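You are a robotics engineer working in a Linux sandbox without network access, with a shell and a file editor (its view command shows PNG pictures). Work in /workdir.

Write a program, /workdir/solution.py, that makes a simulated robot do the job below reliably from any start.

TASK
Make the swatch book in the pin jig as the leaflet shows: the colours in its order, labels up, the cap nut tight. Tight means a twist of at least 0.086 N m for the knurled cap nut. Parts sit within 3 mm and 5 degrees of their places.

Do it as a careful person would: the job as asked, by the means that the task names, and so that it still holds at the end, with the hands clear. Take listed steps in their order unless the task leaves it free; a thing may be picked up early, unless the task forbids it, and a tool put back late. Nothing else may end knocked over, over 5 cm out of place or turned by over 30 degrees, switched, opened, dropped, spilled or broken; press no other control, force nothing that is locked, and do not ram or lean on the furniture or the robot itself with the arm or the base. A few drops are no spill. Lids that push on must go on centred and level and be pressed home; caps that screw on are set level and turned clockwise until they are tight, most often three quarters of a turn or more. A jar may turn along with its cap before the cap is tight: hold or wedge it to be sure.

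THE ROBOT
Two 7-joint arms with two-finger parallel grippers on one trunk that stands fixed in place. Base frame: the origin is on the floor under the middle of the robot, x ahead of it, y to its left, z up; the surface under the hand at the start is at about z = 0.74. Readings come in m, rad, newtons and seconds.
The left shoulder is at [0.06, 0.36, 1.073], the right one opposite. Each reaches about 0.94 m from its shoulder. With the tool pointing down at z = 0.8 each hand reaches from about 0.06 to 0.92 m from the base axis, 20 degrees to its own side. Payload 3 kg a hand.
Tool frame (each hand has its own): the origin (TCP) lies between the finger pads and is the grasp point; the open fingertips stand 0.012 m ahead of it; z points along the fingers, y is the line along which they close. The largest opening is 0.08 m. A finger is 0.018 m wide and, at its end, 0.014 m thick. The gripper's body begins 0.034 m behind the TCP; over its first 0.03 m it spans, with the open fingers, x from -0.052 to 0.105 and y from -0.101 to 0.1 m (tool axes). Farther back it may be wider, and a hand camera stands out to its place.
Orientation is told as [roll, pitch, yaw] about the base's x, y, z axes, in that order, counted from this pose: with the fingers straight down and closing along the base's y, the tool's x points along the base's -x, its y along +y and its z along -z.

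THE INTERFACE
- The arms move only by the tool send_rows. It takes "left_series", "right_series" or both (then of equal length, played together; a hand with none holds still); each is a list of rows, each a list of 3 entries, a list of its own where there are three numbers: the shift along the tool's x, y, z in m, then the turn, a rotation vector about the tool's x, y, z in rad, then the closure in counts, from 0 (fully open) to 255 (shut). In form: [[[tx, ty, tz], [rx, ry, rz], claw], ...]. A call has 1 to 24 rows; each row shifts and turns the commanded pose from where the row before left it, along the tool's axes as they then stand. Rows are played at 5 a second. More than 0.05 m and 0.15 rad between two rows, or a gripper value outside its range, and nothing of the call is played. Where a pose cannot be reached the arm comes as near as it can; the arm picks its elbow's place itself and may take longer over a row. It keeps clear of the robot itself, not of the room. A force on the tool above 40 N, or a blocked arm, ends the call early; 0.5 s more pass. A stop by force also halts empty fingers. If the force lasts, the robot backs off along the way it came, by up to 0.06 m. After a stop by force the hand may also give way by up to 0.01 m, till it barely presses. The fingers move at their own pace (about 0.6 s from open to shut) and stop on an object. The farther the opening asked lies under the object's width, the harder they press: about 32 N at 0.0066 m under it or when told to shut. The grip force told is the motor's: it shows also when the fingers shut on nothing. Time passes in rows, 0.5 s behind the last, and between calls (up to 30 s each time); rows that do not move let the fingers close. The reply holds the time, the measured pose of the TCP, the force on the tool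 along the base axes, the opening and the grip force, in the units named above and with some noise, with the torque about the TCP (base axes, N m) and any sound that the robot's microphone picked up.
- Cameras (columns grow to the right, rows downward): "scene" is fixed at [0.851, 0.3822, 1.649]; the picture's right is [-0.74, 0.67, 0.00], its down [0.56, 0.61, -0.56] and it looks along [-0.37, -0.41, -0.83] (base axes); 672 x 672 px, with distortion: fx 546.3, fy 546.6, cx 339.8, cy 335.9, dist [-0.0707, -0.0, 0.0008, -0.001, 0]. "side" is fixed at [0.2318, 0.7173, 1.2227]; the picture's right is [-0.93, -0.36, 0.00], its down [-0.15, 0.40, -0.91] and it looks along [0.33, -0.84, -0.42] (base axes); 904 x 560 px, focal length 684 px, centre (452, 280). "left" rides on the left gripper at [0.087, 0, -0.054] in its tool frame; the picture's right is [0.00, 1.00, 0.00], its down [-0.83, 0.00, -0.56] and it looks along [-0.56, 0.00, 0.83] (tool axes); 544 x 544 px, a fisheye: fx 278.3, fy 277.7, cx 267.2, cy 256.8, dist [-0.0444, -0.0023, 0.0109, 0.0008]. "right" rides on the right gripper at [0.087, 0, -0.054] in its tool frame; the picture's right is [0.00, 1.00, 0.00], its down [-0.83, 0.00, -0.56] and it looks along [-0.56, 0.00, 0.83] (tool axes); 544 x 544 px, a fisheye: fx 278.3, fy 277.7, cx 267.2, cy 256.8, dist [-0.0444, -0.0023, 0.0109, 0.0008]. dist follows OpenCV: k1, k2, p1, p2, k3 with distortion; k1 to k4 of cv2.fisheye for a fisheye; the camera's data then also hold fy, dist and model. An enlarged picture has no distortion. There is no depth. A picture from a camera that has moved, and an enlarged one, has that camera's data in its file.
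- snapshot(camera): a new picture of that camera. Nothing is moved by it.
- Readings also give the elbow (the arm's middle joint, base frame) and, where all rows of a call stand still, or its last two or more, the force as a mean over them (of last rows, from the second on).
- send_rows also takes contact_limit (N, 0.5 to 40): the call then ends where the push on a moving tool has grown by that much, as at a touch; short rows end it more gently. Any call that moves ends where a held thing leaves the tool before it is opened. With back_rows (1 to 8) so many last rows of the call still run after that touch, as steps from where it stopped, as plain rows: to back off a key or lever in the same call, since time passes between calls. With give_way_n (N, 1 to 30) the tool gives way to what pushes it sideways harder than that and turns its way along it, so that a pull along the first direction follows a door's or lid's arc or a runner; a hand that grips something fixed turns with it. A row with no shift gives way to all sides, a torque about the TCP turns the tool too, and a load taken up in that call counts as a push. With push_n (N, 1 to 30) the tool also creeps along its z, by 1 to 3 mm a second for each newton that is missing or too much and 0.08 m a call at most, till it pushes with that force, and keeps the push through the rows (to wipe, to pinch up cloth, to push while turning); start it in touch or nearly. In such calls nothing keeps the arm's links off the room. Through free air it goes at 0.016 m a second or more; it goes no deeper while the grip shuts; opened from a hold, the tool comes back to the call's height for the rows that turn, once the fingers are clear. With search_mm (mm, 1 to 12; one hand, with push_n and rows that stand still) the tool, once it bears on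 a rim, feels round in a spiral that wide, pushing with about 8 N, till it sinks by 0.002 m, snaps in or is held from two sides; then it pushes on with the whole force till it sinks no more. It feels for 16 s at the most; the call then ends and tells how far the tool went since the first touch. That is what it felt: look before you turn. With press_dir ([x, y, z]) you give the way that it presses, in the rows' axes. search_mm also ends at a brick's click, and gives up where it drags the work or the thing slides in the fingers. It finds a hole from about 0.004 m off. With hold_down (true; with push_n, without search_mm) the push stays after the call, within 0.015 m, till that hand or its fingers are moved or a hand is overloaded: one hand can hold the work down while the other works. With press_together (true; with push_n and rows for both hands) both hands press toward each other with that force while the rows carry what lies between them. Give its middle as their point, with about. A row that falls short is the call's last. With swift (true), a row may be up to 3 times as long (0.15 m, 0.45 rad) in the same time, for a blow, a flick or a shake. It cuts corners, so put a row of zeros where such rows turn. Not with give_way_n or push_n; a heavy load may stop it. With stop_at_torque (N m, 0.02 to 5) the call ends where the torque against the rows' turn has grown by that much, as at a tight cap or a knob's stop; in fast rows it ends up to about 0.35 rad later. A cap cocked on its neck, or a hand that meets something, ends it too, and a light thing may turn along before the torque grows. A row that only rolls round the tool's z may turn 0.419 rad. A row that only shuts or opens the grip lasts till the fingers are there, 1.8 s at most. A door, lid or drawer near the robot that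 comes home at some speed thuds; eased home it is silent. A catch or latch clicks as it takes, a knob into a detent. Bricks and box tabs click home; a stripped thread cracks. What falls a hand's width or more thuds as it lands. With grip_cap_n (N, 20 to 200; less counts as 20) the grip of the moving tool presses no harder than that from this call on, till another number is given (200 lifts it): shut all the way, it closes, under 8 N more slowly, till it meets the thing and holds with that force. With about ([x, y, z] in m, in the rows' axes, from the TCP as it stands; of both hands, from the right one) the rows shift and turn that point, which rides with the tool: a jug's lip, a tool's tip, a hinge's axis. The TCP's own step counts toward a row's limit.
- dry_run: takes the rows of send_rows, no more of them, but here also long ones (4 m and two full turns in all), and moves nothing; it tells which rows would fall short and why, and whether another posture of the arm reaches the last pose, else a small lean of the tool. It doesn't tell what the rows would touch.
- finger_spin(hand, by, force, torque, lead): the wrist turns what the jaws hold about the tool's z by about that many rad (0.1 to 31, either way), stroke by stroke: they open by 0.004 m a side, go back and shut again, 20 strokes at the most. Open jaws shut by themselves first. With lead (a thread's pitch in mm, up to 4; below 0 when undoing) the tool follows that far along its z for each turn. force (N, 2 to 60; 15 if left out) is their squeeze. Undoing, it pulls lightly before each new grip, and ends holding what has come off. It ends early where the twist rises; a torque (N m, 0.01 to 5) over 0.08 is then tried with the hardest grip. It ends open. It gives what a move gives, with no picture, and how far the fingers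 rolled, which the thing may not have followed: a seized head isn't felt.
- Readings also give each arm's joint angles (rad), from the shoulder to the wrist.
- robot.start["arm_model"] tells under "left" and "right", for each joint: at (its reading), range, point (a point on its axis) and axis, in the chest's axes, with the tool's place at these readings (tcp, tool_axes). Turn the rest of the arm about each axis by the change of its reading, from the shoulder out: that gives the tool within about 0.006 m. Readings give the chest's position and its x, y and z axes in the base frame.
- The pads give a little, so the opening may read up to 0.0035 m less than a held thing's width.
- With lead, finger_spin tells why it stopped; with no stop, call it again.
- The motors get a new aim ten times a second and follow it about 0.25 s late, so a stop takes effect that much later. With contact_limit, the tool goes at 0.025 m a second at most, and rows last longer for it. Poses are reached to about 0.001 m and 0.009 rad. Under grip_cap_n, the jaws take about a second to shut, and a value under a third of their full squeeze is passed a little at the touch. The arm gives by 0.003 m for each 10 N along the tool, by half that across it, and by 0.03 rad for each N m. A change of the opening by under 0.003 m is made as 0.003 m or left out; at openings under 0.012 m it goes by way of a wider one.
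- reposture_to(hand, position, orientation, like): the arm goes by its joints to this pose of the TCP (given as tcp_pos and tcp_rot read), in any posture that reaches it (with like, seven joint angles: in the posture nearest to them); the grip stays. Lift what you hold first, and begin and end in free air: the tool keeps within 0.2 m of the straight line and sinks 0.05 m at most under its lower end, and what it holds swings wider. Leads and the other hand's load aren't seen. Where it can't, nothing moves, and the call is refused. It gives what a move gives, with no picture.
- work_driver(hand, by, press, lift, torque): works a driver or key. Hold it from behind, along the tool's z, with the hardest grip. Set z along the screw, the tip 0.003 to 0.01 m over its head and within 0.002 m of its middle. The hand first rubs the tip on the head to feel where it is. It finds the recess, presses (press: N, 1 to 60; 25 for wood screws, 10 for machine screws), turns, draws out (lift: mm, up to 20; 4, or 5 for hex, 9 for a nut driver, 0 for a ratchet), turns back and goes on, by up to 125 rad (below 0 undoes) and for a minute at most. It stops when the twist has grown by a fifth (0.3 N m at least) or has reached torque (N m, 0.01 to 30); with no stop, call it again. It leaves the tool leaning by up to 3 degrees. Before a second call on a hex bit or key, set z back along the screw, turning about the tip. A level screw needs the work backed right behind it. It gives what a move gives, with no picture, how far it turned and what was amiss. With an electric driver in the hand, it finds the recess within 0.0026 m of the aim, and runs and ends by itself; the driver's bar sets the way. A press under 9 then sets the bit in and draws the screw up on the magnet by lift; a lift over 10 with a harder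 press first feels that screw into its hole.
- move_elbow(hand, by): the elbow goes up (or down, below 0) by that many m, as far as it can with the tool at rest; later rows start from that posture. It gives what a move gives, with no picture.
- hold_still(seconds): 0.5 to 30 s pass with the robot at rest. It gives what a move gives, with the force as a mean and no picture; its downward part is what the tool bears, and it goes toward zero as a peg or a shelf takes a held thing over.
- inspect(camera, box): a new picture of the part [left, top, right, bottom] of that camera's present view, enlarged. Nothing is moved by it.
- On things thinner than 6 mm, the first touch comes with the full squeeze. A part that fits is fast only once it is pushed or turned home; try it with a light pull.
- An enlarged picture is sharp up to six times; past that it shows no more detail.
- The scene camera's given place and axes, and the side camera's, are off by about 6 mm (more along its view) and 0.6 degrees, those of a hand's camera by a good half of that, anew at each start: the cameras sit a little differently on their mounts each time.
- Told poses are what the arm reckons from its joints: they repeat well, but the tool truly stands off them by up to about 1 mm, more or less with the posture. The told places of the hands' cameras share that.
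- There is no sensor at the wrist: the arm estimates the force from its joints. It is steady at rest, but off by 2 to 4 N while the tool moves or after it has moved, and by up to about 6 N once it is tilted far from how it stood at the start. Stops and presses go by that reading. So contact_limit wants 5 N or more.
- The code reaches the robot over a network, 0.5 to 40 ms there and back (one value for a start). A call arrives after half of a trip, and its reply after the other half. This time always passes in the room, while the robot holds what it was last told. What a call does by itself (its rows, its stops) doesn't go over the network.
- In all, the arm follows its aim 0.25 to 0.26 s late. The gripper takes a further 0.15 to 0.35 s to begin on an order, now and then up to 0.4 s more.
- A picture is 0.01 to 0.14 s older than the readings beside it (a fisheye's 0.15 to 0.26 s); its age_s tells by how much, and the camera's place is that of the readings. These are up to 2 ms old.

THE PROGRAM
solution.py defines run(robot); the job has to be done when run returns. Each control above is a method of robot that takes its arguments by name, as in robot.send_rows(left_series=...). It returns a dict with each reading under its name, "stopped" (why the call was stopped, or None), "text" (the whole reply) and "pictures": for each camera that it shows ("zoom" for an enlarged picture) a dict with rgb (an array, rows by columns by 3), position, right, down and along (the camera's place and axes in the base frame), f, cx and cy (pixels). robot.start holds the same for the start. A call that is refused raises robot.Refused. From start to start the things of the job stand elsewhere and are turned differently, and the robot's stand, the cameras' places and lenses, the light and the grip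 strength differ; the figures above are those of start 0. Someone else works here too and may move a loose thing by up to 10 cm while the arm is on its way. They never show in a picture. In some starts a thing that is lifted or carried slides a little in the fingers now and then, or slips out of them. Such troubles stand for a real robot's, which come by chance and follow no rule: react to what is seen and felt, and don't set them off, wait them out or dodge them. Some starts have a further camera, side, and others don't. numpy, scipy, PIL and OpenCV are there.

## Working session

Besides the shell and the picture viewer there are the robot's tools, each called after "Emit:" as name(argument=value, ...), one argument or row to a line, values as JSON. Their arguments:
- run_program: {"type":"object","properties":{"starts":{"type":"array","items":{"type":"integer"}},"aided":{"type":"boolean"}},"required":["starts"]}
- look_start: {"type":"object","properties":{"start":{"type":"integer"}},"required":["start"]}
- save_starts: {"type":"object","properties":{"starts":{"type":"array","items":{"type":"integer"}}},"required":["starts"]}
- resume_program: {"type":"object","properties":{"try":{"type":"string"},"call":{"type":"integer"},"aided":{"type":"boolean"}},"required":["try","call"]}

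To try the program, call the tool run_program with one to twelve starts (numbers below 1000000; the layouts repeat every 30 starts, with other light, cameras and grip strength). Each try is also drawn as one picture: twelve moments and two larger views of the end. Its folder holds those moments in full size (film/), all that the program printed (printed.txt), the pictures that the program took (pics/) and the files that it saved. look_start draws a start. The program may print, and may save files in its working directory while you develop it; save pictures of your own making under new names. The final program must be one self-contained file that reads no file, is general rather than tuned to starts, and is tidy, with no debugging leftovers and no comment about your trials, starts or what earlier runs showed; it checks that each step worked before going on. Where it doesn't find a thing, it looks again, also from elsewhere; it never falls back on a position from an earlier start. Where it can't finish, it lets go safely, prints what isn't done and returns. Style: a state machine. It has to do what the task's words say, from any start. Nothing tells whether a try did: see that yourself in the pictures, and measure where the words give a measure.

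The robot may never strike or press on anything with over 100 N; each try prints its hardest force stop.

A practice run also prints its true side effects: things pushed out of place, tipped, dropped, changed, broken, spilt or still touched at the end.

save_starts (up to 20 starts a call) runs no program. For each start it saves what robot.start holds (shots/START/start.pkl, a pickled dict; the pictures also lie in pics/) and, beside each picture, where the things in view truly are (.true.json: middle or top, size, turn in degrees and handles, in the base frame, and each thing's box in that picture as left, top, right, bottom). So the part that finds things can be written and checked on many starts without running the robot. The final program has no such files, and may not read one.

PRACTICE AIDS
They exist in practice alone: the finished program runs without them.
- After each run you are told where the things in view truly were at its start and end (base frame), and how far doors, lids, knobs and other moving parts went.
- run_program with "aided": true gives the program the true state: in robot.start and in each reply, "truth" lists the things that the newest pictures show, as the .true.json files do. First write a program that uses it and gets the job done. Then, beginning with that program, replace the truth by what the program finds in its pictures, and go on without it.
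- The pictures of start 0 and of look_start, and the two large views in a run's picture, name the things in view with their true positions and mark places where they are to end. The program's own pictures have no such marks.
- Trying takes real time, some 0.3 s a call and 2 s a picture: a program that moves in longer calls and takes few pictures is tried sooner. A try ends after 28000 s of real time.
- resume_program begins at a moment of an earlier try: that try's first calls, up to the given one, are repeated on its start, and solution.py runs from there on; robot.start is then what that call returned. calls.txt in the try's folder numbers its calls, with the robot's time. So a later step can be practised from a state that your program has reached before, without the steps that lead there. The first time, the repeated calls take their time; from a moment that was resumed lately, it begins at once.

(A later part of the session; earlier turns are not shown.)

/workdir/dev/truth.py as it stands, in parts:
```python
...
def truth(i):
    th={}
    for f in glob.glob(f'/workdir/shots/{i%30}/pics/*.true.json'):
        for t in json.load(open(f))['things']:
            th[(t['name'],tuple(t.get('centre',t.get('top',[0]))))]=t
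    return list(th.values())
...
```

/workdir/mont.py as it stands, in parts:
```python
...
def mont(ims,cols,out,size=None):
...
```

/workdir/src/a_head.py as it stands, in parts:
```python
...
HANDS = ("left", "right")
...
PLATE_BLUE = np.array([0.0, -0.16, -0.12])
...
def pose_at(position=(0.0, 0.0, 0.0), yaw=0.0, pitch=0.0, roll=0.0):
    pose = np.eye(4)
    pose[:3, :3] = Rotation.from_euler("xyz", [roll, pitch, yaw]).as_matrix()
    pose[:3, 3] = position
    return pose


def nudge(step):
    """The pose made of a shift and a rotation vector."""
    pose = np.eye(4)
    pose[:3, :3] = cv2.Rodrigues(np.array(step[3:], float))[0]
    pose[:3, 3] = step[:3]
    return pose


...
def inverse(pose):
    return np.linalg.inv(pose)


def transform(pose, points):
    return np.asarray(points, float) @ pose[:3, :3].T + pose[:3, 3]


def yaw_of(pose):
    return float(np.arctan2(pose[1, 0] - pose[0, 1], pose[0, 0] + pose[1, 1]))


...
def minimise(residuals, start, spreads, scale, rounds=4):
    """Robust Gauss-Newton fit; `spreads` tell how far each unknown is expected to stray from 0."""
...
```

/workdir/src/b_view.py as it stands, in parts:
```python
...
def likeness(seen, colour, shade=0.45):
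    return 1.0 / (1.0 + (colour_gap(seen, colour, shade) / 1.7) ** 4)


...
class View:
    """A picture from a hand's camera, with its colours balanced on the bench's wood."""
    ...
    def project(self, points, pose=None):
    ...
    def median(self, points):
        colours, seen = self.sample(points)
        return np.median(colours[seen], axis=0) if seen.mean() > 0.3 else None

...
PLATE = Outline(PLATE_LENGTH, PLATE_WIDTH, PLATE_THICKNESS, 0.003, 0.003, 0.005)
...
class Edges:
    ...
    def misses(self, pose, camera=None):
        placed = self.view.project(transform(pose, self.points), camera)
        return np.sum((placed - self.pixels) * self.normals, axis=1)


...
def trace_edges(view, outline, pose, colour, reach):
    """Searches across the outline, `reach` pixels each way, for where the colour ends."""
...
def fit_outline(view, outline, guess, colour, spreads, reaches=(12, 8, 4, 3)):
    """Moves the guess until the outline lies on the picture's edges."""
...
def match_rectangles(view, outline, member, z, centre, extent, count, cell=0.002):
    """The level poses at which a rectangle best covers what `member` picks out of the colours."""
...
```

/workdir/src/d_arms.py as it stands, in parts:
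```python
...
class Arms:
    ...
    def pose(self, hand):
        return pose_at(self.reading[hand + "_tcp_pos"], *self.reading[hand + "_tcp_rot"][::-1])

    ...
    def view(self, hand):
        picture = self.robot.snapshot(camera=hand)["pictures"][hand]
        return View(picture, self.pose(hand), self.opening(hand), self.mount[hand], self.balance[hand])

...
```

```bash
cd /workdir && cat src/d_arms.py dev/tail.py dev/e6.py dev/t1.py dev/truth.py mont.py
```

```text
# ---------------------------------------------------------------- arms

class Setback(Exception):
    """A step did not work out, but may be tried again."""


class Arms:
    """Moves the hands.  A hand's pose is the identity with the fingers down, closing along y."""

    TO_TOOL = np.array([-1.0, 1.0, -1.0])
    FULL_OPENING = 0.08

    def __init__(self, robot):
        self.robot = robot
        self.reading = robot.start
        self.model = robot.start["arm_model"]
        self.chest = np.array(robot.start["chest position"])
        self.aim = {hand: self.pose(hand) for hand in HANDS}
        self.jaws = {hand: self.FULL_OPENING for hand in HANDS}
        self.mount = {hand: np.eye(4) for hand in HANDS}
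        self.balance = {hand: None for hand in HANDS}

    def pose(self, hand):
        return pose_at(self.reading[hand + "_tcp_pos"], *self.reading[hand + "_tcp_rot"][::-1])

    def opening(self, hand):
        return self.reading[hand + "_gripper_width"]

    def holds(self, hand, width):
        return (width - 0.0035 < self.opening(hand) < width + 0.002
                and self.reading[hand + "_grip_force"] > 3.0)

    def view(self, hand):
        picture = self.robot.snapshot(camera=hand)["pictures"][hand]
        return View(picture, self.pose(hand), self.opening(hand), self.mount[hand], self.balance[hand])

    def shoulder(self, hand):
        return self.chest + self.model[hand]["point"][0]

    def reach_to_spare(self, hand, pose):
        """How much farther from the shoulder the wrist could go than this pose needs."""
        arm = transform(pose, (0.0, 0.0, 0.207)) - self.shoulder(hand)
        along = arm @ pose[:3, 2]
        return 0.712 - np.hypot(along, np.sqrt(arm @ arm - along ** 2) - 0.088)

    def wrist_turn(self, hand, pose):
        """About how far this pose turns the last joint from the middle of its range."""
        return (yaw_of(pose) - self._middle_yaw(hand, pose) + np.pi) % (2 * np.pi) - np.pi

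    def _middle_yaw(self, hand, pose):
        arm = pose[:3, 3] - self.shoulder(hand)
        model = self.model[hand]
        return np.arctan2(arm[1], arm[0]) + np.sign(model["axis"][-1][2]) * np.mean(model["range"][-1])

    def _between(self, hand, start, end, stride):
        """Poses from start to end, turning the way round that the wrist allows."""
        yaws = [self._middle_yaw(hand, pose) + self.wrist_turn(hand, pose) for pose in (start, end)]
        leans = [pose_at(yaw=-yaw) @ pose for yaw, pose in zip(yaws, (start, end))]
        lean = turn_between(*leans)
        turn = abs(yaws[1] - yaws[0]) + np.linalg.norm(lean)
        count = max(1, int(np.ceil(max(distance(start, end) / stride, turn / 0.14))))
        for share in np.arange(1, count + 1) / count:
            pose = (pose_at(yaw=yaws[0] + share * (yaws[1] - yaws[0])) @ leans[0]
                    @ nudge([0, 0, 0, *(share * lean)]))
            pose[:3, 3] = start[:3, 3] + share * (end[:3, 3] - start[:3, 3])
            yield pose

    def _row(self, hand, start, end):
        shift = transform(inverse(start), end[:3, 3])
        closure = round(255 * (1.0 - self.jaws[hand] / self.FULL_OPENING))
        return [(shift * self.TO_TOOL).tolist(), (turn_between(start, end) * self.TO_TOOL).tolist(), closure]

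    def move(self, hand, *goals, stride=0.035, rest=2, **options):
        """Goes through the goals and rests there; tells whether the hand arrived."""
        poses = [self.aim[hand]]
        for goal in goals:
            poses += self._between(hand, poses[-1], goal, stride)
        poses += [poses[-1]] * rest
        for first in range(0, len(poses) - 1, 24):
            part = poses[first:first + 25]
            rows = [self._row(hand, start, end) for start, end in zip(part, part[1:])]
            self.reading = self.robot.send_rows(**{hand + "_series": rows}, **options)
            if not self._follow(hand, part[-1]):
                return False
        return True

    def _follow(self, hand, goal):
        """Keeps track of the commanded pose, which the rows count from."""
        pose = self.pose(hand)
        turn = turn_between(goal, pose)
        arrived = (not self.reading["stopped"] and distance(goal, pose) < 0.004
                   and np.linalg.norm(turn) < 0.03)
        drift = np.r_[transform(inverse(goal), pose[:3, 3]), turn]
        self.aim[hand] = goal @ nudge(0.25 * drift) if arrived else pose
        return arrived

    def go(self, hand, *goals, **options):
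        if not self.move(hand, *goals, **options):
            raise Setback(f"the {hand} hand did not get to where it was sent")

    def settle(self, hand, goal, tolerance=0.00035):
        """Works the hand toward the goal, for the joints stop a little short or beyond."""
        for _ in range(6):
            pose = self.pose(hand)
            miss = goal[:3, 3] - pose[:3, 3]
            if np.linalg.norm(miss[:2]) < tolerance:
                return
            self.move(hand, shifted(self.aim[hand], 0.6 * miss), rest=1)

    def set_jaws(self, hand, opening, **options):
        self.jaws[hand] = opening
        self.move(hand, rest=3, **options)



# ---- development only
import pickle as _pk, time as _tm
class _Rec:
    def __init__(s,robot):
        s._r=robot; s.start=robot.start; s.Refused=robot.Refused; s._f=open('log.pkl','wb'); s._n=0; s._t=open('trace.txt','w')
        s._put('start',{},robot.start)
    def _put(s,name,kw,o):
        o=dict(o); o['pictures']={c:{k:(cv2.imencode('.png',v)[1] if k=='rgb' else v) for k,v in p.items()} for c,p in (o.get('pictures') or {}).items()}
        _pk.dump((name,kw,o),s._f); s._f.flush()
        ex=[l for l in o['text'].split('\n') if not l.startswith(('t:','left_','right_','chest','taken')) and 'joints allow' not in l]
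        h=kw.get('hand') or kw.get('camera') or ('left' if 'left_series' in kw else 'right')
        line=f"{s._n} {name} {h[0]} { {k:v for k,v in kw.items() if 'series' not in k and k not in('camera','hand')} or ''}"
        if 't' in o and h in HANDS: line+=f" t={o['t']} p={o[h+'_tcp_pos']} r={o[h+'_tcp_rot']} w={o[h+'_gripper_width']} g={o[h+'_grip_force']} F={o[h+'_ft_force']} q={np.round(o[h+'_joint angles'],1).tolist()}"
        s._t.write(line+(f' !! {ex}' if ex else '')+'\n'); s._t.flush(); s._n+=1
    def __getattr__(s,name):
        def f(**kw):
            o=getattr(s._r,name)(**kw); s._put(name,kw,o); return o
        return f
def run(robot):
    robot=_Rec(robot); A=Arms(robot)
    best=None
    for h in HANDS:
        v=View(robot.start['pictures'][h],A.pose(h),.08,np.eye(4))
        for p in match_rectangles(v,PLATE,lambda c:likeness(c,PLATE_BLUE),.748,(.55,-.05),.45,3,.003):
            f=fit_outline(v,PLATE,p,PLATE_BLUE,[.02,.02,.003,.005,.005,.1],(8,5,3))
            if best is None or f.support>best.support: best=f
    J=pose_at([*best.pose[:2,3],.748])
    park={h:pose_at((.45,s*.34,1.0)) for h,s in(('left',1),('right',-1))}
    A.move('right',park['right'])
    for h,s in(('left',1),('right',-1)):
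        for p in(pose_at((0,0,.11),s*.9,-.15),pose_at((0,0,.11),-s*1.3,-.15),pose_at((0,0,.10),0,-.15),pose_at((-.06,0,.14),0,-.55)):
            A.move(h,J@p); A.view(h)
        if h=='right':
            A.move(h,J@pose_at((.01,-.05,.22),0,-.8)); A.view(h)
        A.move(h,J@pose_at((-.05,s*.25,.22))); A.view(h)
        A.move(h,park[h])
import sys; sys.path[:0]=['dev','.']
exec(open('src/a_head.py').read()+open('src/b_view.py').read())
from truth import *; from mont import *; import time
np.set_printoptions(precision=3,suppress=True,linewidth=150)
def sv(i,h):
    d=pickle.load(open(f'shots/{i}/start.pkl','rb')); r=d[h+'_tcp_rot']
    return View(d['pictures'][h],pose_at(d[h+'_tcp_pos'],r[2],r[1],r[0]),.08,np.eye(4))
def draw(v,items,im=None):
    if im is None:
        im=v.picture['rgb'][...,::-1].copy(); im[v.open<1]//=2
    for o,p in items:
        for u in o.silhouette(v,p)[1][::2]: cv2.circle(im,tuple(np.int32(np.round(u))),0,(0,255,0),-1)
    return im
if __name__=='__main__':
  ims=[]
  for i in range(30):
    s=''
    for h in HANDS:
        v=sv(i,h); t=time.time()
        c=match_rectangles(v,PLATE,lambda c:likeness(c,PLATE_BLUE),.748,(.55,-.05),.45,3,.003)
        F=[fit_outline(v,PLATE,p,PLATE_BLUE,[.02,.02,.003,.005,.005,.1],(8,5,3)) for p in c]
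        if F:
            f=max(F,key=lambda f:f.support); s+=f'{h} {f.pose[:3,3]} {yaw_of(f.pose):.2f} {[round(g.support,2) for g in F]} {f.colour} | '
        if i in(1,7): ims.append(draw(v,[(PLATE,g.pose) for g in F]))
    print(i,s)
  print(time.time()-t); mont(ims,4,'v/a.png')
import json,pickle,glob,numpy as np
def truth(i):
    th={}
    for f in glob.glob(f'/workdir/shots/{i%30}/pics/*.true.json'):
        for t in json.load(open(f))['things']:
            th[(t['name'],tuple(t.get('centre',t.get('top',[0]))))]=t
    return list(th.values())
NAMES=['grey','brown','pink','purple','blue','teal','green','yellow','orange','red','white']
def named(i):
    T=truth(i); B=[t for t in T if t['name']=='sample board']; out={}
    for t in T:
        if t['name']=='title cover': out['title']=t
        if t['name']=='back cover': out['back']=t
        if 'nut' in t['name']: out['nut']=t
    B.append(out['title']); B.sort(key=lambda t:-t['centre'][1])
    for grp,near,far in((B[:6],['orange','grey','teal'],['white','purple','yellow']),(B[6:],['blue','red','brown'],['title','green','pink'])):
        g=sorted(grp,key=lambda t:t['centre'][0])
        for h,n in((g[:3],near),(g[3:],far)):
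            for t,k in zip(sorted(h,key=lambda t:-t['centre'][1]),n): out[k]=t
    return out
import cv2,numpy as np,sys
def mont(ims,cols,out,size=None):
    ims=[cv2.imread(i) if isinstance(i,str) else i for i in ims]
    if size: ims=[cv2.resize(i,size,interpolation=cv2.INTER_AREA if i.shape[1]>size[0] else cv2.INTER_CUBIC) for i in ims]
    h=max(i.shape[0] for i in ims);w=max(i.shape[1] for i in ims)
    rows=(len(ims)+cols-1)//cols
    M=np.zeros((rows*h,cols*w,3),np.uint8)
    for k,i in enumerate(ims):
        if i.ndim==2: i=cv2.cvtColor(i,cv2.COLOR_GRAY2BGR)
        M[k//cols*h:k//cols*h+i.shape[0],k%cols*w:k%cols*w+i.shape[1]]=i
    cv2.imwrite(out,M)
if __name__=='__main__':
    mont(sys.argv[3:],int(sys.argv[2]),sys.argv[1])
```

```bash
cd /workdir && cat > dev/lg.py <<'EOF'
import pickle,cv2,numpy as np,glob
def load(folder):
    out=[]; f=open(folder+'/log.pkl','rb')
    while True:
        try: n,kw,o=pickle.load(f)
        except EOFError: break
        for p in o['pictures'].values(): p['rgb']=cv2.imdecode(p['rgb'],cv2.IMREAD_COLOR)
        out.append((n,kw,o))
    return out
def shots(folder):
    """list of (index, hand, picture, last reading)"""
    res=[]; rd=None
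    for i,(n,kw,o) in enumerate(load(folder)):
        if 'left_tcp_pos' in o: rd=o
        if n in('snapshot','inspect'): res.append((i,kw['camera'],list(o['pictures'].values())[0],rd))
    return res
EOF
python -c "
import sys; sys.path[:0]=['dev','.']
from lg import *; from mont import *
S=shots('runs/008_start7'); mont([s[2]['rgb'][...,::-1] for s in S],4,'v/a.png',(480,480))
"; ls runs/008_start7 runs/008_start7/pics | head -50
```

```text
runs/008_start7:
calls.txt
film
film.png
log.pkl
pics
printed.txt
solution.py
trace.txt

runs/008_start7/pics:
000_left.json
000_left.png
000_right.json
000_right.png
000_scene.json
000_scene.png
000_side.json
000_side.png
003_left.json
003_left.png
006_left.json
006_left.png
008_left.json
008_left.png
010_left.json
010_left.png
013_left.json
013_left.png
016_right.json
016_right.png
019_right.json
019_right.png
021_right.json
021_right.png
023_right.json
023_right.png
026_right.json
026_right.png
028_right.json
028_right.png
```

View /workdir/v/a.png

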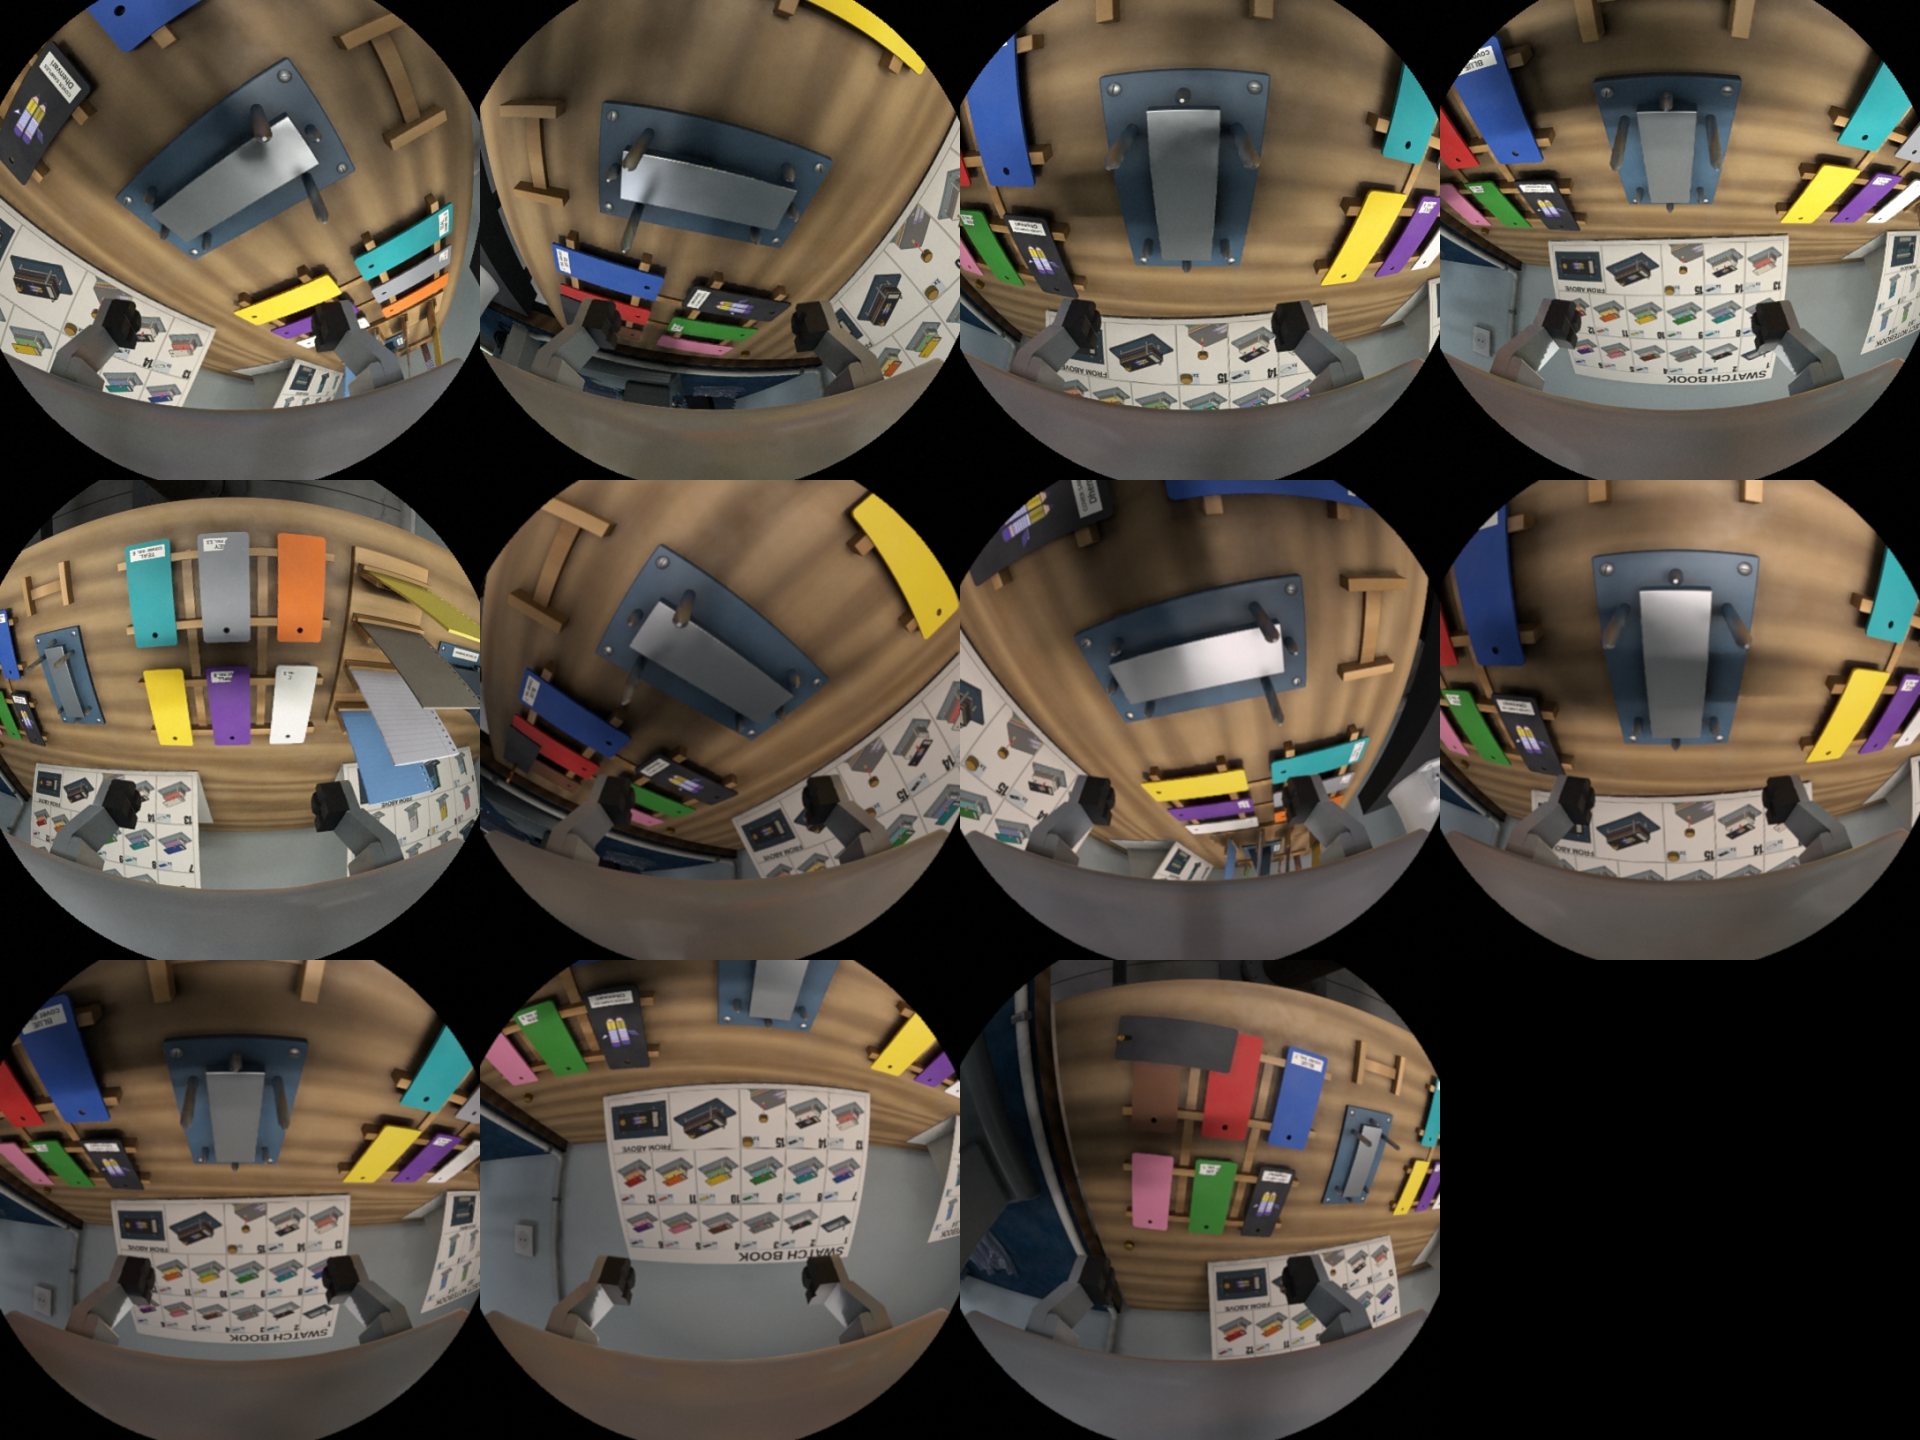

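View /workdir/start0/pics/000_scene.png

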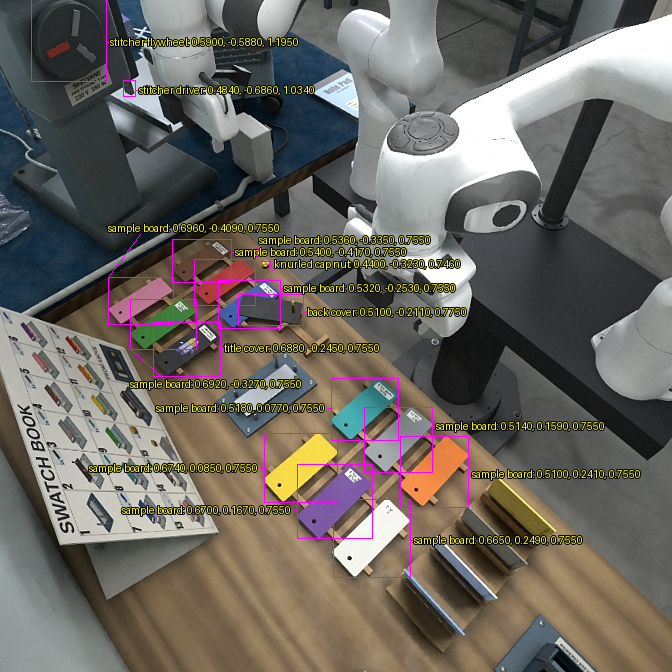

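```bash
cd /workdir && cat > dev/t2.py <<'EOF'
from t1 import *; from lg import *
def hp(rd,h): return pose_at(rd[h+'_tcp_pos'],*rd[h+'_tcp_rot'][::-1])
def mkview(s,mount=np.eye(4),bal=None):
    i,h,p,rd=s; return View(p,hp(rd,h),rd[h+'_gripper_width'],mount,bal)
def calibrate(views,jig,free_z=.001):
    fits=[fit_outline(v,PLATE,jig,PLATE_BLUE,[.02,.02,.005,.01,.01,.05],(30,20,10,5,3)) for v in views]
    edges=[trace_edges(v,PLATE,f.pose,f.colour,3) for v,f in zip(views,fits)]
    res=lambda x:np.concatenate([e.misses(jig@nudge(x[6:12]),e.view.told@nudge(x[:6]))+x[12] for e in edges])
    x=minimise(res,np.zeros(13),[.004]*3+[.006]*3+[.03,.03,free_z,.001,.001,.1,1e-4],5.)
    x=minimise(res,x,[.004]*3+[.006]*3+[.03,.03,free_z,.001,.001,.1,1e-4],1.)
    r=res(x)
    return x,jig@nudge(x[6:12]),np.median(np.abs(r)),[round(f.support,2) for f in fits],fits
if __name__=='__main__':
  for st in(3,7,29):
    L=load(f'runs/008_start{st}'); S=shots(f'runs/008_start{st}'); d=L[0][2]
    for h in HANDS:
        v=View(d['pictures'][h],hp(d,h),.08,np.eye(4))
        F=[fit_outline(v,PLATE,p,PLATE_BLUE,[.02,.02,.003,.005,.005,.1],(8,5,3)) for p in match_rectangles(v,PLATE,lambda c:likeness(c,PLATE_BLUE),.748,(.55,-.05),.45,3,.003)]
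        f=max(F,key=lambda f:f.support); J=pose_at([*f.pose[:2,3],.748],yaw_of(f.pose))
        V=[mkview(s) for s in S if s[1]==h][:4]
        for v in V: print('   ',(inverse(v.hand_pose)@v.told)[:3,3]*1000,Rotation.from_matrix((inverse(v.hand_pose)@v.told)[:3,:3]).as_rotvec(),v.balance)
        for mode in('told','tcp'):
          if mode=='tcp':
            C=inverse(V[2].hand_pose)@V[2].told
            for v in V: v.told=v.hand_pose@C; v.pose=v.told
          for n in(4,3):
            x,Jn,r,sup,fits=calibrate(V[:n],J)
            print(st,h,mode,n,x[:6]*1000,Jn[:3,3]*1000,round(yaw_of(Jn),4),x[9:11]*1000,round(r,3),sup)
EOF
cd dev && cd .. && PYTHONPATH=dev python dev/t2.py; python - <<'EOF'
import sys; sys.path[:0]=['/workdir/dev']
from truth import *
print(set(t['name'] for t in truth(3)))
EOF
```

```text
{'title cover', 'sample board', 'back cover', 'stitcher driver', 'stitcher flywheel', 'knurled cap nut'}Traceback (most recent call last):
  File "/workdir/dev/t2.py", line 1, in <module>
    from t1 import *; from lg import *
    ^^^^^^^^^^^^^^^^
  File "/workdir/dev/t1.py", line 2, in <module>
    exec(open('src/a_head.py').read()+open('src/b_view.py').read())
    ~~~~^^^^^^^^^^^^^^^^^^^^^^^^^^^^^^^^^^^^^^^^^^^^^^^^^^^^^^^^^^^
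  File "<string>", line 10, in <module>
ModuleNotFoundError: No module named 'cv2'
```

```bash
cd /workdir && echo $PYTHONPATH; python dev/t2.py
```

```text
    [-86.846  -0.892  52.599] [1.882 1.879 0.581] [ 4.357 -0.085 -0.015]
    [-85.738   0.716  52.714] [1.883 1.881 0.576] [ 4.468 -0.087 -0.016]
    [-85.682  -0.406  52.759] [1.883 1.88  0.579] [ 4.378 -0.085 -0.017]
    [-86.263  -0.593  52.54 ] [1.883 1.881 0.578] [ 4.469 -0.081 -0.012]
3 left told 4 [-1.051 -0.49  -7.203 -1.979  5.856  8.659] [ 478.512 -120.819  746.065] 0.0011 [ 1.225 -1.237] 0.23 [0.87, 0.92, 0.98, 0.95]
3 left told 3 [-0.59   0.712 -8.248 -1.054  4.686  4.295] [ 478.506 -120.698  747.48 ] 0.0041 [ 0.952 -1.251] 0.306 [0.87, 0.92, 0.98]
3 left tcp 4 [-0.048 -0.34  -8.516 -1.304  3.284  5.11 ] [ 477.8   -120.33   747.137] 0.0014 [ 0.854 -1.27 ] 0.228 [0.88, 0.91, 0.98, 0.95]
3 left tcp 3 [ 0.086 -0.242 -8.818 -1.64   3.036  2.935] [ 477.756 -120.339  747.387] 0.0039 [ 0.831 -1.28 ] 0.318 [0.88, 0.91, 0.98]
    [-87.714   1.237  54.007] [1.883 1.88  0.578] [ 4.521 -0.041 -0.008]
    [-84.864  -0.037  53.6  ] [1.881 1.88  0.58 ] [ 4.491 -0.04  -0.005]
    [-86.523   1.787  53.834] [1.883 1.88  0.58 ] [ 4.541 -0.04  -0.007]
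    [-86.371   1.304  53.89 ] [1.883 1.881 0.579] [ 4.491 -0.037 -0.003]
3 right told 4 [ 0.271  2.187 -1.222 -7.883 -0.454  0.532] [ 478.436 -117.985  752.138] 0.0004 [ 0.581 -0.309] 0.244 [0.93, 0.92, 0.93, 0.95]
3 right told 3 [ 0.521 -0.11   1.815 -5.929 -1.062 -2.152] [ 478.396 -117.912  748.131] 0.0031 [ 0.191 -0.878] 0.261 [0.93, 0.92, 0.93]
3 right tcp 4 [-1.02   2.378 -1.709 -7.733 -4.352 -1.74 ] [ 478.164 -119.899  752.63 ] -0.0009 [ 0.253 -0.507] 0.273 [0.9, 0.92, 0.93, 0.95]
3 right tcp 3 [-0.936 -0.412  1.61  -6.412 -4.06  -4.054] [ 478.09  -119.904  748.12 ] 0.0029 [ 0.08  -1.042] 0.285 [0.9, 0.92, 0.93]
    [-85.92   -0.614  52.701] [1.881 1.881 0.58 ] [4.796 0.    0.033]
    [-86.511   1.003  52.942] [1.884 1.882 0.578] [4.641 0.003 0.033]
    [-85.816   0.043  52.637] [1.883 1.881 0.58 ] [ 4.734 -0.001  0.029]
    [-85.955   0.298  52.464] [1.883 1.88  0.579] [4.839 0.001 0.034]
7 left told 4 [ 4.861 -1.542 -0.475 -7.752  3.382 -0.879] [478.118 -69.14  750.686] -0.0007 [ 0.49  -0.034] 0.214 [0.83, 0.74, 0.9, 0.91]
7 left told 3 [ 4.791 -2.99   1.442 -6.389  3.494  0.949] [478.099 -69.175 748.155] -0.0018 [ 0.66 -0.48] 0.207 [0.83, 0.74, 0.9]
7 left tcp 4 [ 4.573 -2.225 -1.088 -8.017  3.035 -1.721] [477.158 -69.565 750.61 ] -0.0002 [0.248 0.162] 0.224 [0.83, 0.75, 0.9, 0.91]
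7 left tcp 3 [ 4.452 -3.69   0.797 -6.977  3.042  1.576] [477.148 -69.626 748.124] -0.0027 [ 0.484 -0.239] 0.205 [0.83, 0.75, 0.9]
    [-87.865   0.068  53.936] [1.882 1.881 0.58 ] [4.513 0.045 0.028]
    [-85.654   1.192  53.876] [1.881 1.88  0.58 ] [4.69  0.039 0.024]
    [-87.533   1.065  53.885] [1.882 1.882 0.582] [4.705 0.039 0.026]
    [-87.515   1.152  54.122] [1.882 1.879 0.581] [4.605 0.042 0.03 ]
7 right told 4 [-2.277 -0.028 -4.806 -9.164  5.552  8.377] [476.821 -68.216 752.967] -0.0027 [-0.575 -0.155] 0.586 [0.83, 0.9, 0.9, 0.89]
7 right told 3 [-0.552 -3.078 -1.012 -8.354 -1.174 -1.009] [476.9   -67.837 748.028] -0.0002 [-1.226 -1.187] 0.421 [0.83, 0.9, 0.9]
7 right tcp 4 [-2.98   1.189 -3.655 -7.151  1.65   5.437] [477.848 -69.686 752.645] -0.0033 [-0.692 -0.05 ] 0.493 [0.91, 0.89, 0.9, 0.89]
7 right tcp 3 [-1.565 -2.026 -0.286 -7.698 -3.636 -2.984] [477.854 -69.309 748.034] -0.0003 [-1.4   -0.738] 0.351 [0.91, 0.89, 0.9]
    [-87.814   0.363  52.916] [1.881 1.881 0.579] [ 4.71  -0.018 -0.021]
    [-86.148  -0.805  52.684] [1.881 1.88  0.579] [ 4.557 -0.019 -0.026]
    [-87.598  -0.533  52.781] [1.883 1.881 0.58 ] [ 4.692 -0.019 -0.029]
    [-87.94   -0.408  53.432] [1.882 1.878 0.581] [ 4.715 -0.018 -0.026]
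29 left told 4 [  2.707   6.48    8.555 -10.68   -2.292  -6.708] [ 676.294 -121.141  751.222] -0.0004 [ 1.03  -0.597] 0.455 [0.93, 0.9, 0.95, 0.94]
29 left told 3 [ 1.777  4.599 11.068 -9.327  0.826  1.347] [ 676.364 -121.357  748.129] -0.0044 [ 1.318 -1.433] 0.46 [0.93, 0.9, 0.95]
29 left tcp 4 [  3.333   6.58    9.854 -10.717  -2.587  -7.255] [ 677.195 -120.496  750.306] 0.0002 [ 1.023 -0.929] 0.413 [0.93, 0.9, 0.95, 0.94]
29 left tcp 3 [ 2.553  5.367 11.625 -9.019 -0.404  0.294] [ 677.23  -120.744  748.171] -0.0039 [ 1.187 -1.285] 0.351 [0.93, 0.9, 0.95]
    [-84.857   0.838  53.599] [1.881 1.881 0.58 ] [ 4.639 -0.005 -0.004]
    [-87.126  -1.706  53.946] [1.88  1.881 0.58 ] [ 4.776 -0.006 -0.003]
    [-85.138  -0.716  53.815] [1.882 1.88  0.578] [ 4.741 -0.009 -0.011]
    [-84.838  -0.806  52.951] [1.882 1.881 0.58 ] [ 4.721 -0.004 -0.005]
29 right told 4 [ 2.449  0.53  -9.455 -3.448 -2.976 -1.774] [ 679.595 -122.161  750.86 ] -0.0074 [-0.034 -1.726] 0.598 [0.95, 0.88, 0.94, 0.92]
29 right told 3 [ 2.357 -1.184 -6.834 -2.269 -2.529 -2.882] [ 679.664 -122.147  747.744] -0.0055 [-0.207 -2.08 ] 0.609 [0.95, 0.88, 0.94]
29 right tcp 4 [ 2.753  0.309 -9.901 -1.061 -0.378  0.427] [ 678.171 -121.463  750.852] -0.0082 [ 0.093 -1.608] 0.495 [0.96, 0.77, 0.94, 0.91]
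29 right tcp 3 [ 2.894 -1.488 -7.383 -0.419 -0.709 -2.166] [ 678.282 -121.35   747.856] -0.0051 [-0.121 -1.798] 0.396 [0.96, 0.77, 0.94]
```

```bash
cd /workdir && cat > dev/t3.py <<'EOF'
from t2 import *
st,h=int(sys.argv[1]),sys.argv[2]
S=shots(f'runs/008_start{st}')
V=[mkview(s) for s in S if s[1]==h][:4]
C=inverse(V[2].hand_pose)@V[2].told
for v in V: v.told=v.hand_pose@C; v.pose=v.told
J=pose_at({3:(.478,-.12,.748),7:(.478,-.07,.748),29:(.678,-.12,.748)}[st])
x,Jn,r,sup,fits=calibrate(V,J,1e-5); print(x*1000,r)
ims=[]
for v,f in zip(V,fits):
    e=trace_edges(v,PLATE,f.pose,f.colour,3)
    m=e.misses(Jn,v.told@nudge(x[:6]))
    for s in((1,0),(-1,0),(0,1),(0,-1)):
        k=(e.sides[:,0]==s[0])&(e.sides[:,1]==s[1])
        print(s,e.points[k][:,2].mean(),np.round(m[k][::4],1))
    print()
    im=cv2.resize(v.picture['rgb'][...,::-1],None,fx=3,fy=3,interpolation=cv2.INTER_CUBIC)
    im=np.clip(im*1.6,0,255).astype(np.uint8)
    for u in e.pixels: cv2.circle(im,tuple(np.int32(np.round(u*3+1))),1,(0,255,0),-1)
    for u in v.project(transform(Jn,e.points),v.told@nudge(x[:6])): cv2.circle(im,tuple(np.int32(np.round(u*3+1))),1,(0,0,255),-1)
    ims.append(im[150:1000,350:1300])
mont(ims,2,'v/a.png')
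EOF
python dev/t3.py 7 right
```

```text
[-2.874 -1.087 -0.359 -1.824  0.68   8.005 -0.347  0.413  0.001 -0.852 -0.469 -5.531 -0.   ] 0.6137402205168024
(1, 0) 0.0 [-0.2 -0.2 -0.2  1.8 -0.6 -0.6 -0.6 -0.8]
(-1, 0) 0.0 [-0.1  0.1  0.1  0.   0.2  0.2  0.1  0.1]
(0, 1) -0.008 [-0.7 -0.7  1.3  1.7 -1.  -1.  -0.9  1.9 -0.8 -1.1 -0.9 -0.9 -0.8 -0.8]
(0, -1) 0.0 [1.  1.2 1.  1.2 0.9 0.7 0.8 0.7 0.7 0.8 0.7 0.9 0.7]

(1, 0) 0.0 [0.4 0.3 0.3 0.3 0.1 0.2 0.3 0.3]
(-1, 0) 0.0 [-0.  -0.4 -0.4 -0.4 -0.6 -0.5 -0.6 -0.5]
(0, 1) 0.0 [1.3 1.1 1.3 0.9 0.9 0.9 0.6 0.7 0.5 0.5 0.3 0.2 0.2]
(0, -1) -0.008 [2.9 3.1 3.  3.1 3.4 2.7 2.7 2.8 2.1 2.  2.1 2.2 2.2 2.3]

(1, 0) 0.0 [-0.  -0.  -0.1 -0.2 -2.  -0.3 -0.4  0.3]
(-1, 0) -0.008000000000000002 [-0.2 -0.1 -0.  -0.1 -0.2 -0.1 -0.1 -0.1]
(0, 1) 0.0 [ 0.1  0.  -0.1 -0.  -0.1  0.  -0.4 -0.1 -0.6 -0.3 -0.3  1.5 -0.4]
(0, -1) 0.0 [-1.1 -0.5 -0.4 -0.7 -1.3 -0.7 -0.7 -0.6 -0.5 -0.4 -0.5 -0.3 -0.4]

(1, 0) 0.0 [ 0.1 -0.1 -0.5 -0.7 -1.2 -0.8 -0.3 -0.8]
(-1, 0) -0.008000000000000002 [5.6 5.6 5.6 5.5 5.4 5.6 5.4 5.3]
(0, 1) 0.0 [ 0.4  0.3  0.2  0.2  0.4  0.4 -1.1  0.3  0.6  0.6  0.8  0.9  0.8]
(0, -1) 0.0 [-2.7 -1.7 -1.9 -1.5 -1.4 -1.4 -1.8 -0.7 -0.8 -0.8 -0.4 -0.5]
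```

View /workdir/v/a.png

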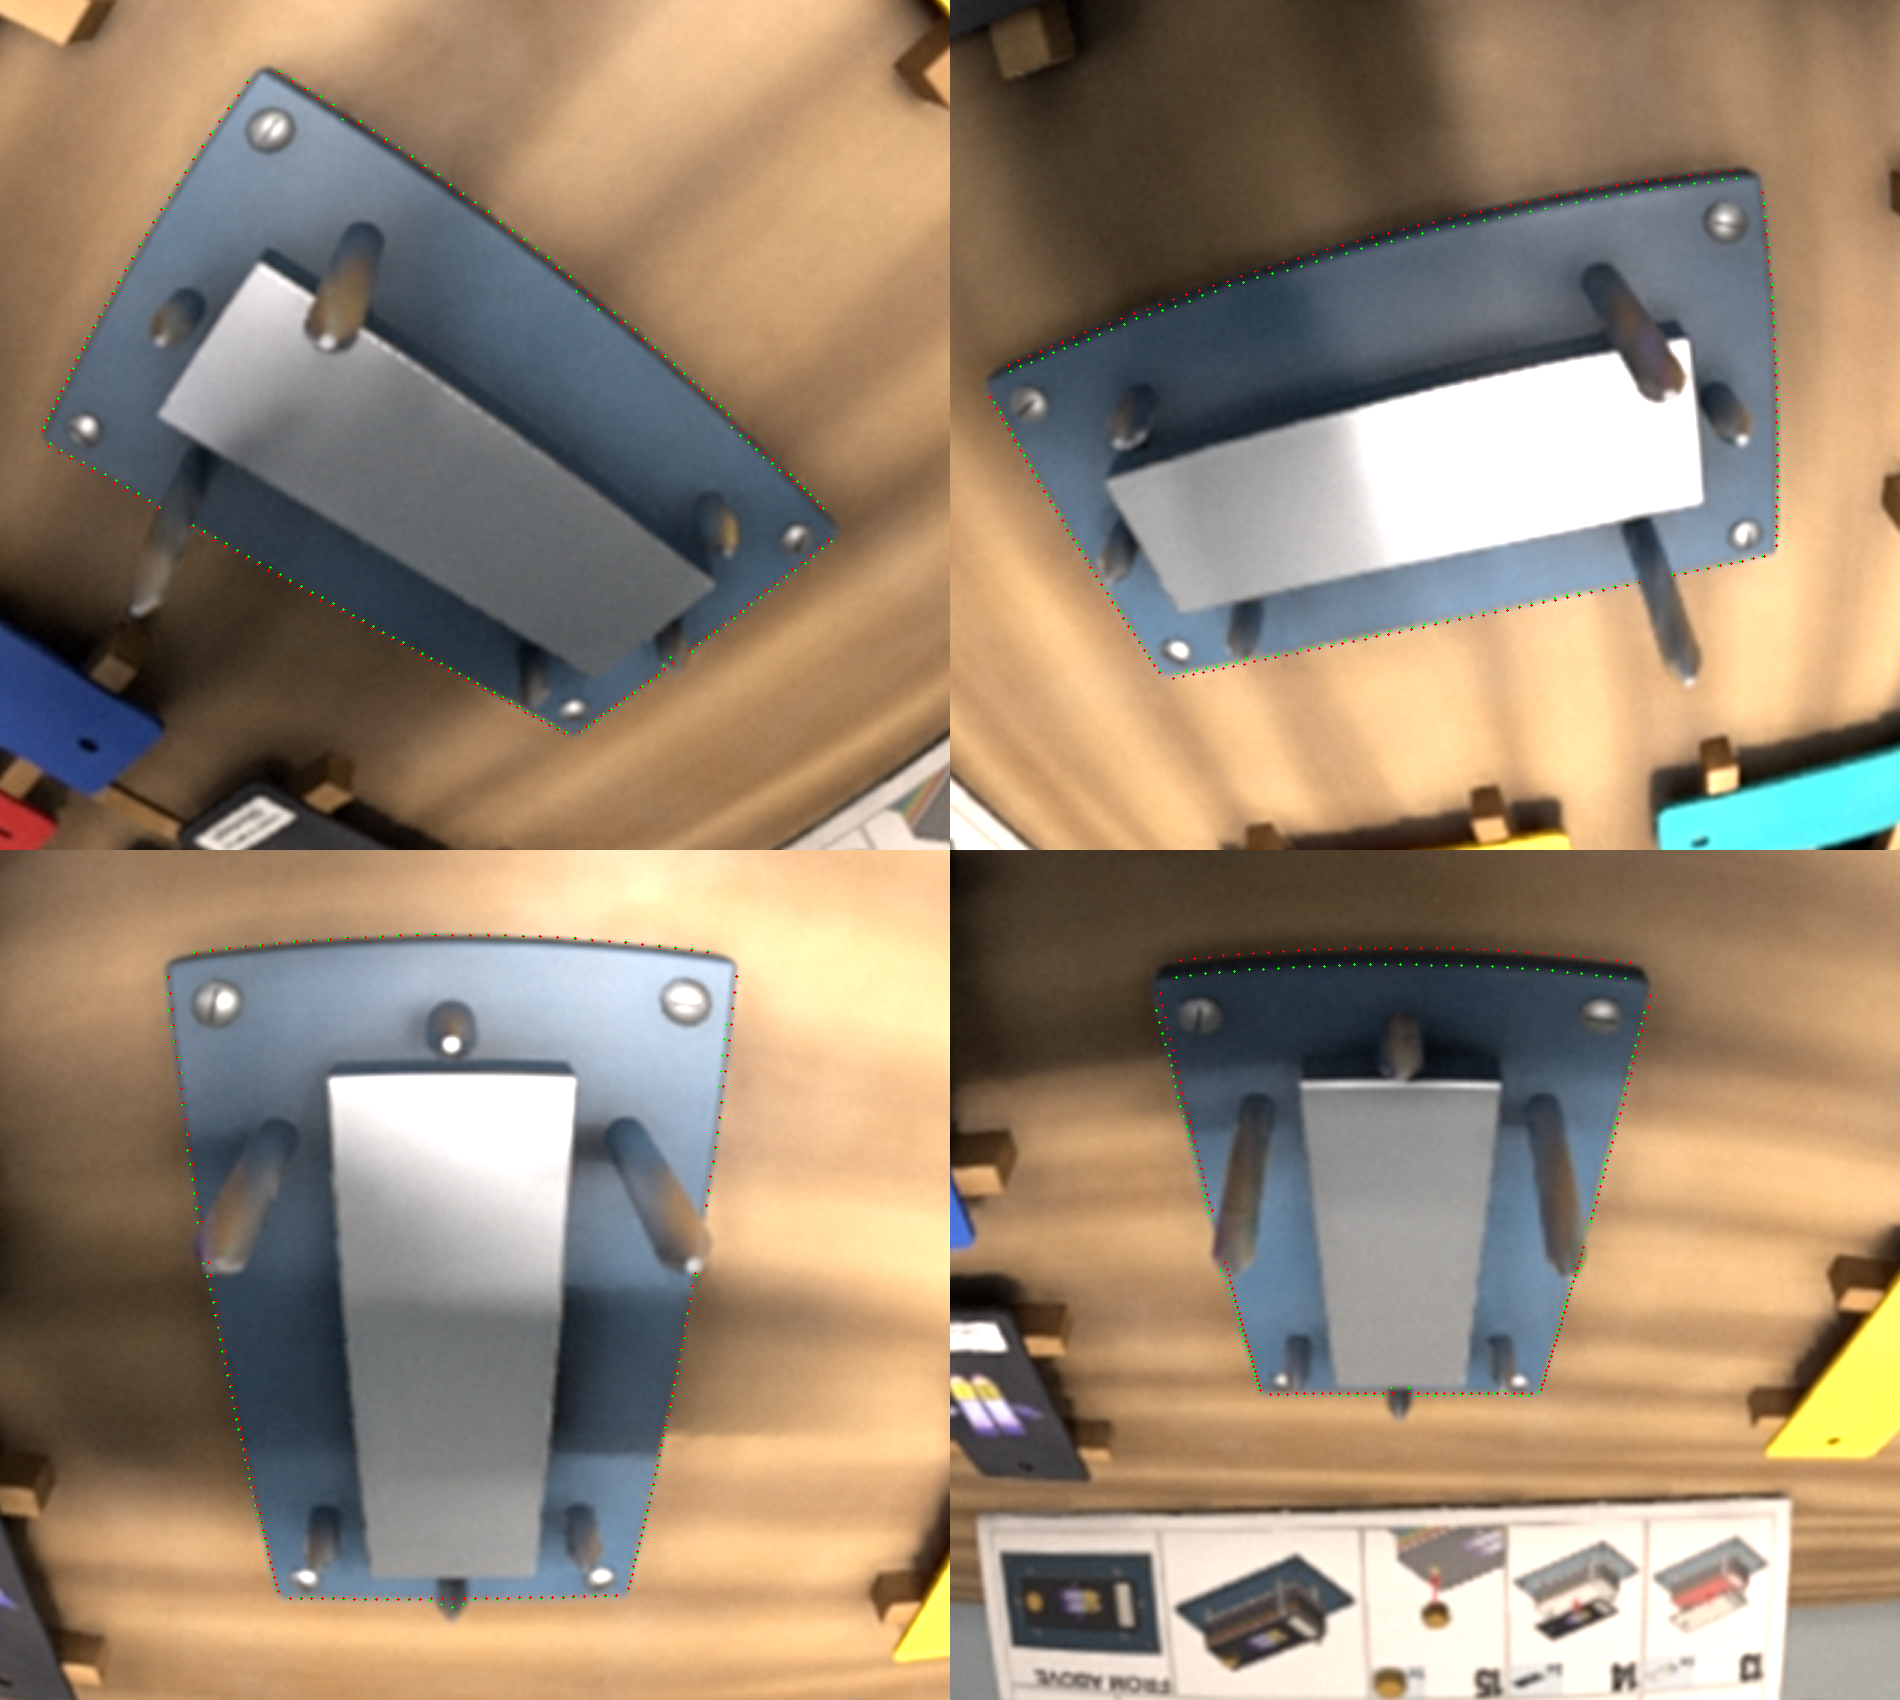

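```bash
cd /workdir && ls runs/005_start0 runs/006_start0 runs/006_start0/pics | tr '\n' ' '; cat dev/e3.py | head -60
```

```text
runs/005_start0: b0.pkl b0.png b1.pkl b1.png b2.pkl b2.png b3.pkl b3.png b4.pkl b4.png b5.pkl b5.png c0.pkl c0.png c1.pkl c1.png c2.pkl c2.png c3.pkl c3.png calls.txt film film.png h0.pkl h0.png h1.pkl h1.png h2.pkl h2.png h3.pkl h3.png pics printed.txt s0.pkl s0.png s1.pkl s1.png s2.pkl s2.png s3.pkl s3.png s4.pkl s4.png solution.py  runs/006_start0: calls.txt film film.png h0.pkl h0.png h1.pkl h1.png h2.pkl h2.png h3.pkl h3.png h4.pkl h4.png h5.pkl h5.png pics printed.txt solution.py z0.pkl z0.png z1.pkl z1.png z2.pkl z2.png z3.pkl z3.png  runs/006_start0/pics: 048_left.json 048_left.png 049_zoom.json 049_zoom.png 050_right.json 050_right.png 051_zoom.json 051_zoom.png 053_left.json 053_left.png 058_left.json 058_left.png 062_left.json 062_left.png 063_zoom.json 063_zoom.png 065_right.json 065_right.png 066_zoom.json 066_zoom.png def run(robot):
    b=C(robot); Jx,Jy=.6282,-.0697; J=np.array([Jx,Jy,.78])
    b.mv('park',left=P_(.5,.2,1.0))
    a=np.radians(129); px,py=.51+.0485*np.cos(a),-.211+.0485*np.sin(a)
    b.mv('over',right=P_(px,py,.85,0,0,a),claw=cl(.04))
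    b.snap('right','c0')
    b.mv('down',right=P_(px,py,.783,0,0,a),step=.02)
    b.grip('right',0,grip_cap_n=30)
    b.mv('lift',right=P_(px,py,.84,0,0,a),step=.015)
    b.snap('right','c1',np.array([px,py,.84]))
    b.mv('carry',right=P_(Jx+.0485,Jy,.84),step=.025)
    b.snap('right','c2',np.array([Jx,Jy,.83])); b.side('s0',J)
    b.mv('set',right=P_(Jx+.0485,Jy,.7865),step=.005,opt=dict(contact_limit=8))
    b.side('s1',J)
    b.grip('right',.04)
    b.mv('up',right=P_(Jx+.0485,Jy,.86),claw=0)
    b.snap('right','c3',J)
    x,y,w=.54,-.417,np.radians(3)
    gx,gy=x+.015*np.cos(w),y+.015*np.sin(w)
    b.mv('over',right=P_(gx,gy,.82,0,0,w),claw=cl(.066))
    b.snap('right','b0')
    b.mv('down',right=P_(gx,gy,.7602,0,0,w),step=.02)
    b.snap('right','b1')
    b.grip('right',.048,grip_cap_n=20)
    b.mv('lift',right=P_(gx,gy,.83,0,0,w),step=.02)
    b.snap('right','b2',np.array([x,y,.82]))
    b.mv('carry',right=[P_(Jx+.015,Jy,.83),P_(Jx+.015,Jy,.806)])
    b.snap('right','b3',J); b.side('s2',J)
    b.mv('thread',right=P_(Jx+.015,Jy,.794),step=.002,opt=dict(contact_limit=8))
    b.snap('right','b4',J); b.side('s3',J)
    b.mv('lower',right=P_(Jx+.015,Jy,.766),step=.005,opt=dict(contact_limit=8))
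    b.side('s4',J)
    b.grip('right',.066)
    b.mv('up',right=P_(Jx+.015,Jy,.84))
    b.snap('right','b5',J)
    x,y,w=.536,-.335,np.radians(3)
    gx,gy=x-.015*np.cos(w),y-.015*np.sin(w)
    b.mv('over',right=P_(gx,gy,.82,0,0,w),claw=cl(.066))
    b.mv('down',right=P_(gx,gy,.7602,0,0,w),step=.02)
    b.grip('right',.048,grip_cap_n=20)
    b.mv('lift',right=P_(gx,gy,.90,0,0,w),step=.02)
    H=np.array([.53,-.07,.92])
    b.mv('turn',right=P_(H[0]-.015,H[1]-.005,H[2],np.pi/2,0,0),left=P_(H[0]+.015,H[1]+.06,H[2],-np.pi/2,0,0))
    b.snap('left','h0',H); b.snap('right','h1'); b.snap('side','h2'); b.snap('scene','h3')
```

```bash
cd /workdir && python - <<'EOF'
from mont import *
d='runs/005_start0/'
ims=[cv2.imread(d+n+'.png') for n in('c0','c1','c2','c3','b0','b1','b2','b3','b4','b5')]
print([i.shape for i in ims])
mont([i[:544,:544] for i in ims if 1][:10],4,'v/a.png',(480,480))
EOF
```

```text
[(544, 544, 3), (544, 544, 3), (544, 544, 3), (544, 544, 3), (544, 544, 3), (544, 544, 3), (544, 544, 3), (544, 544, 3), (544, 544, 3), (544, 544, 3)]
```

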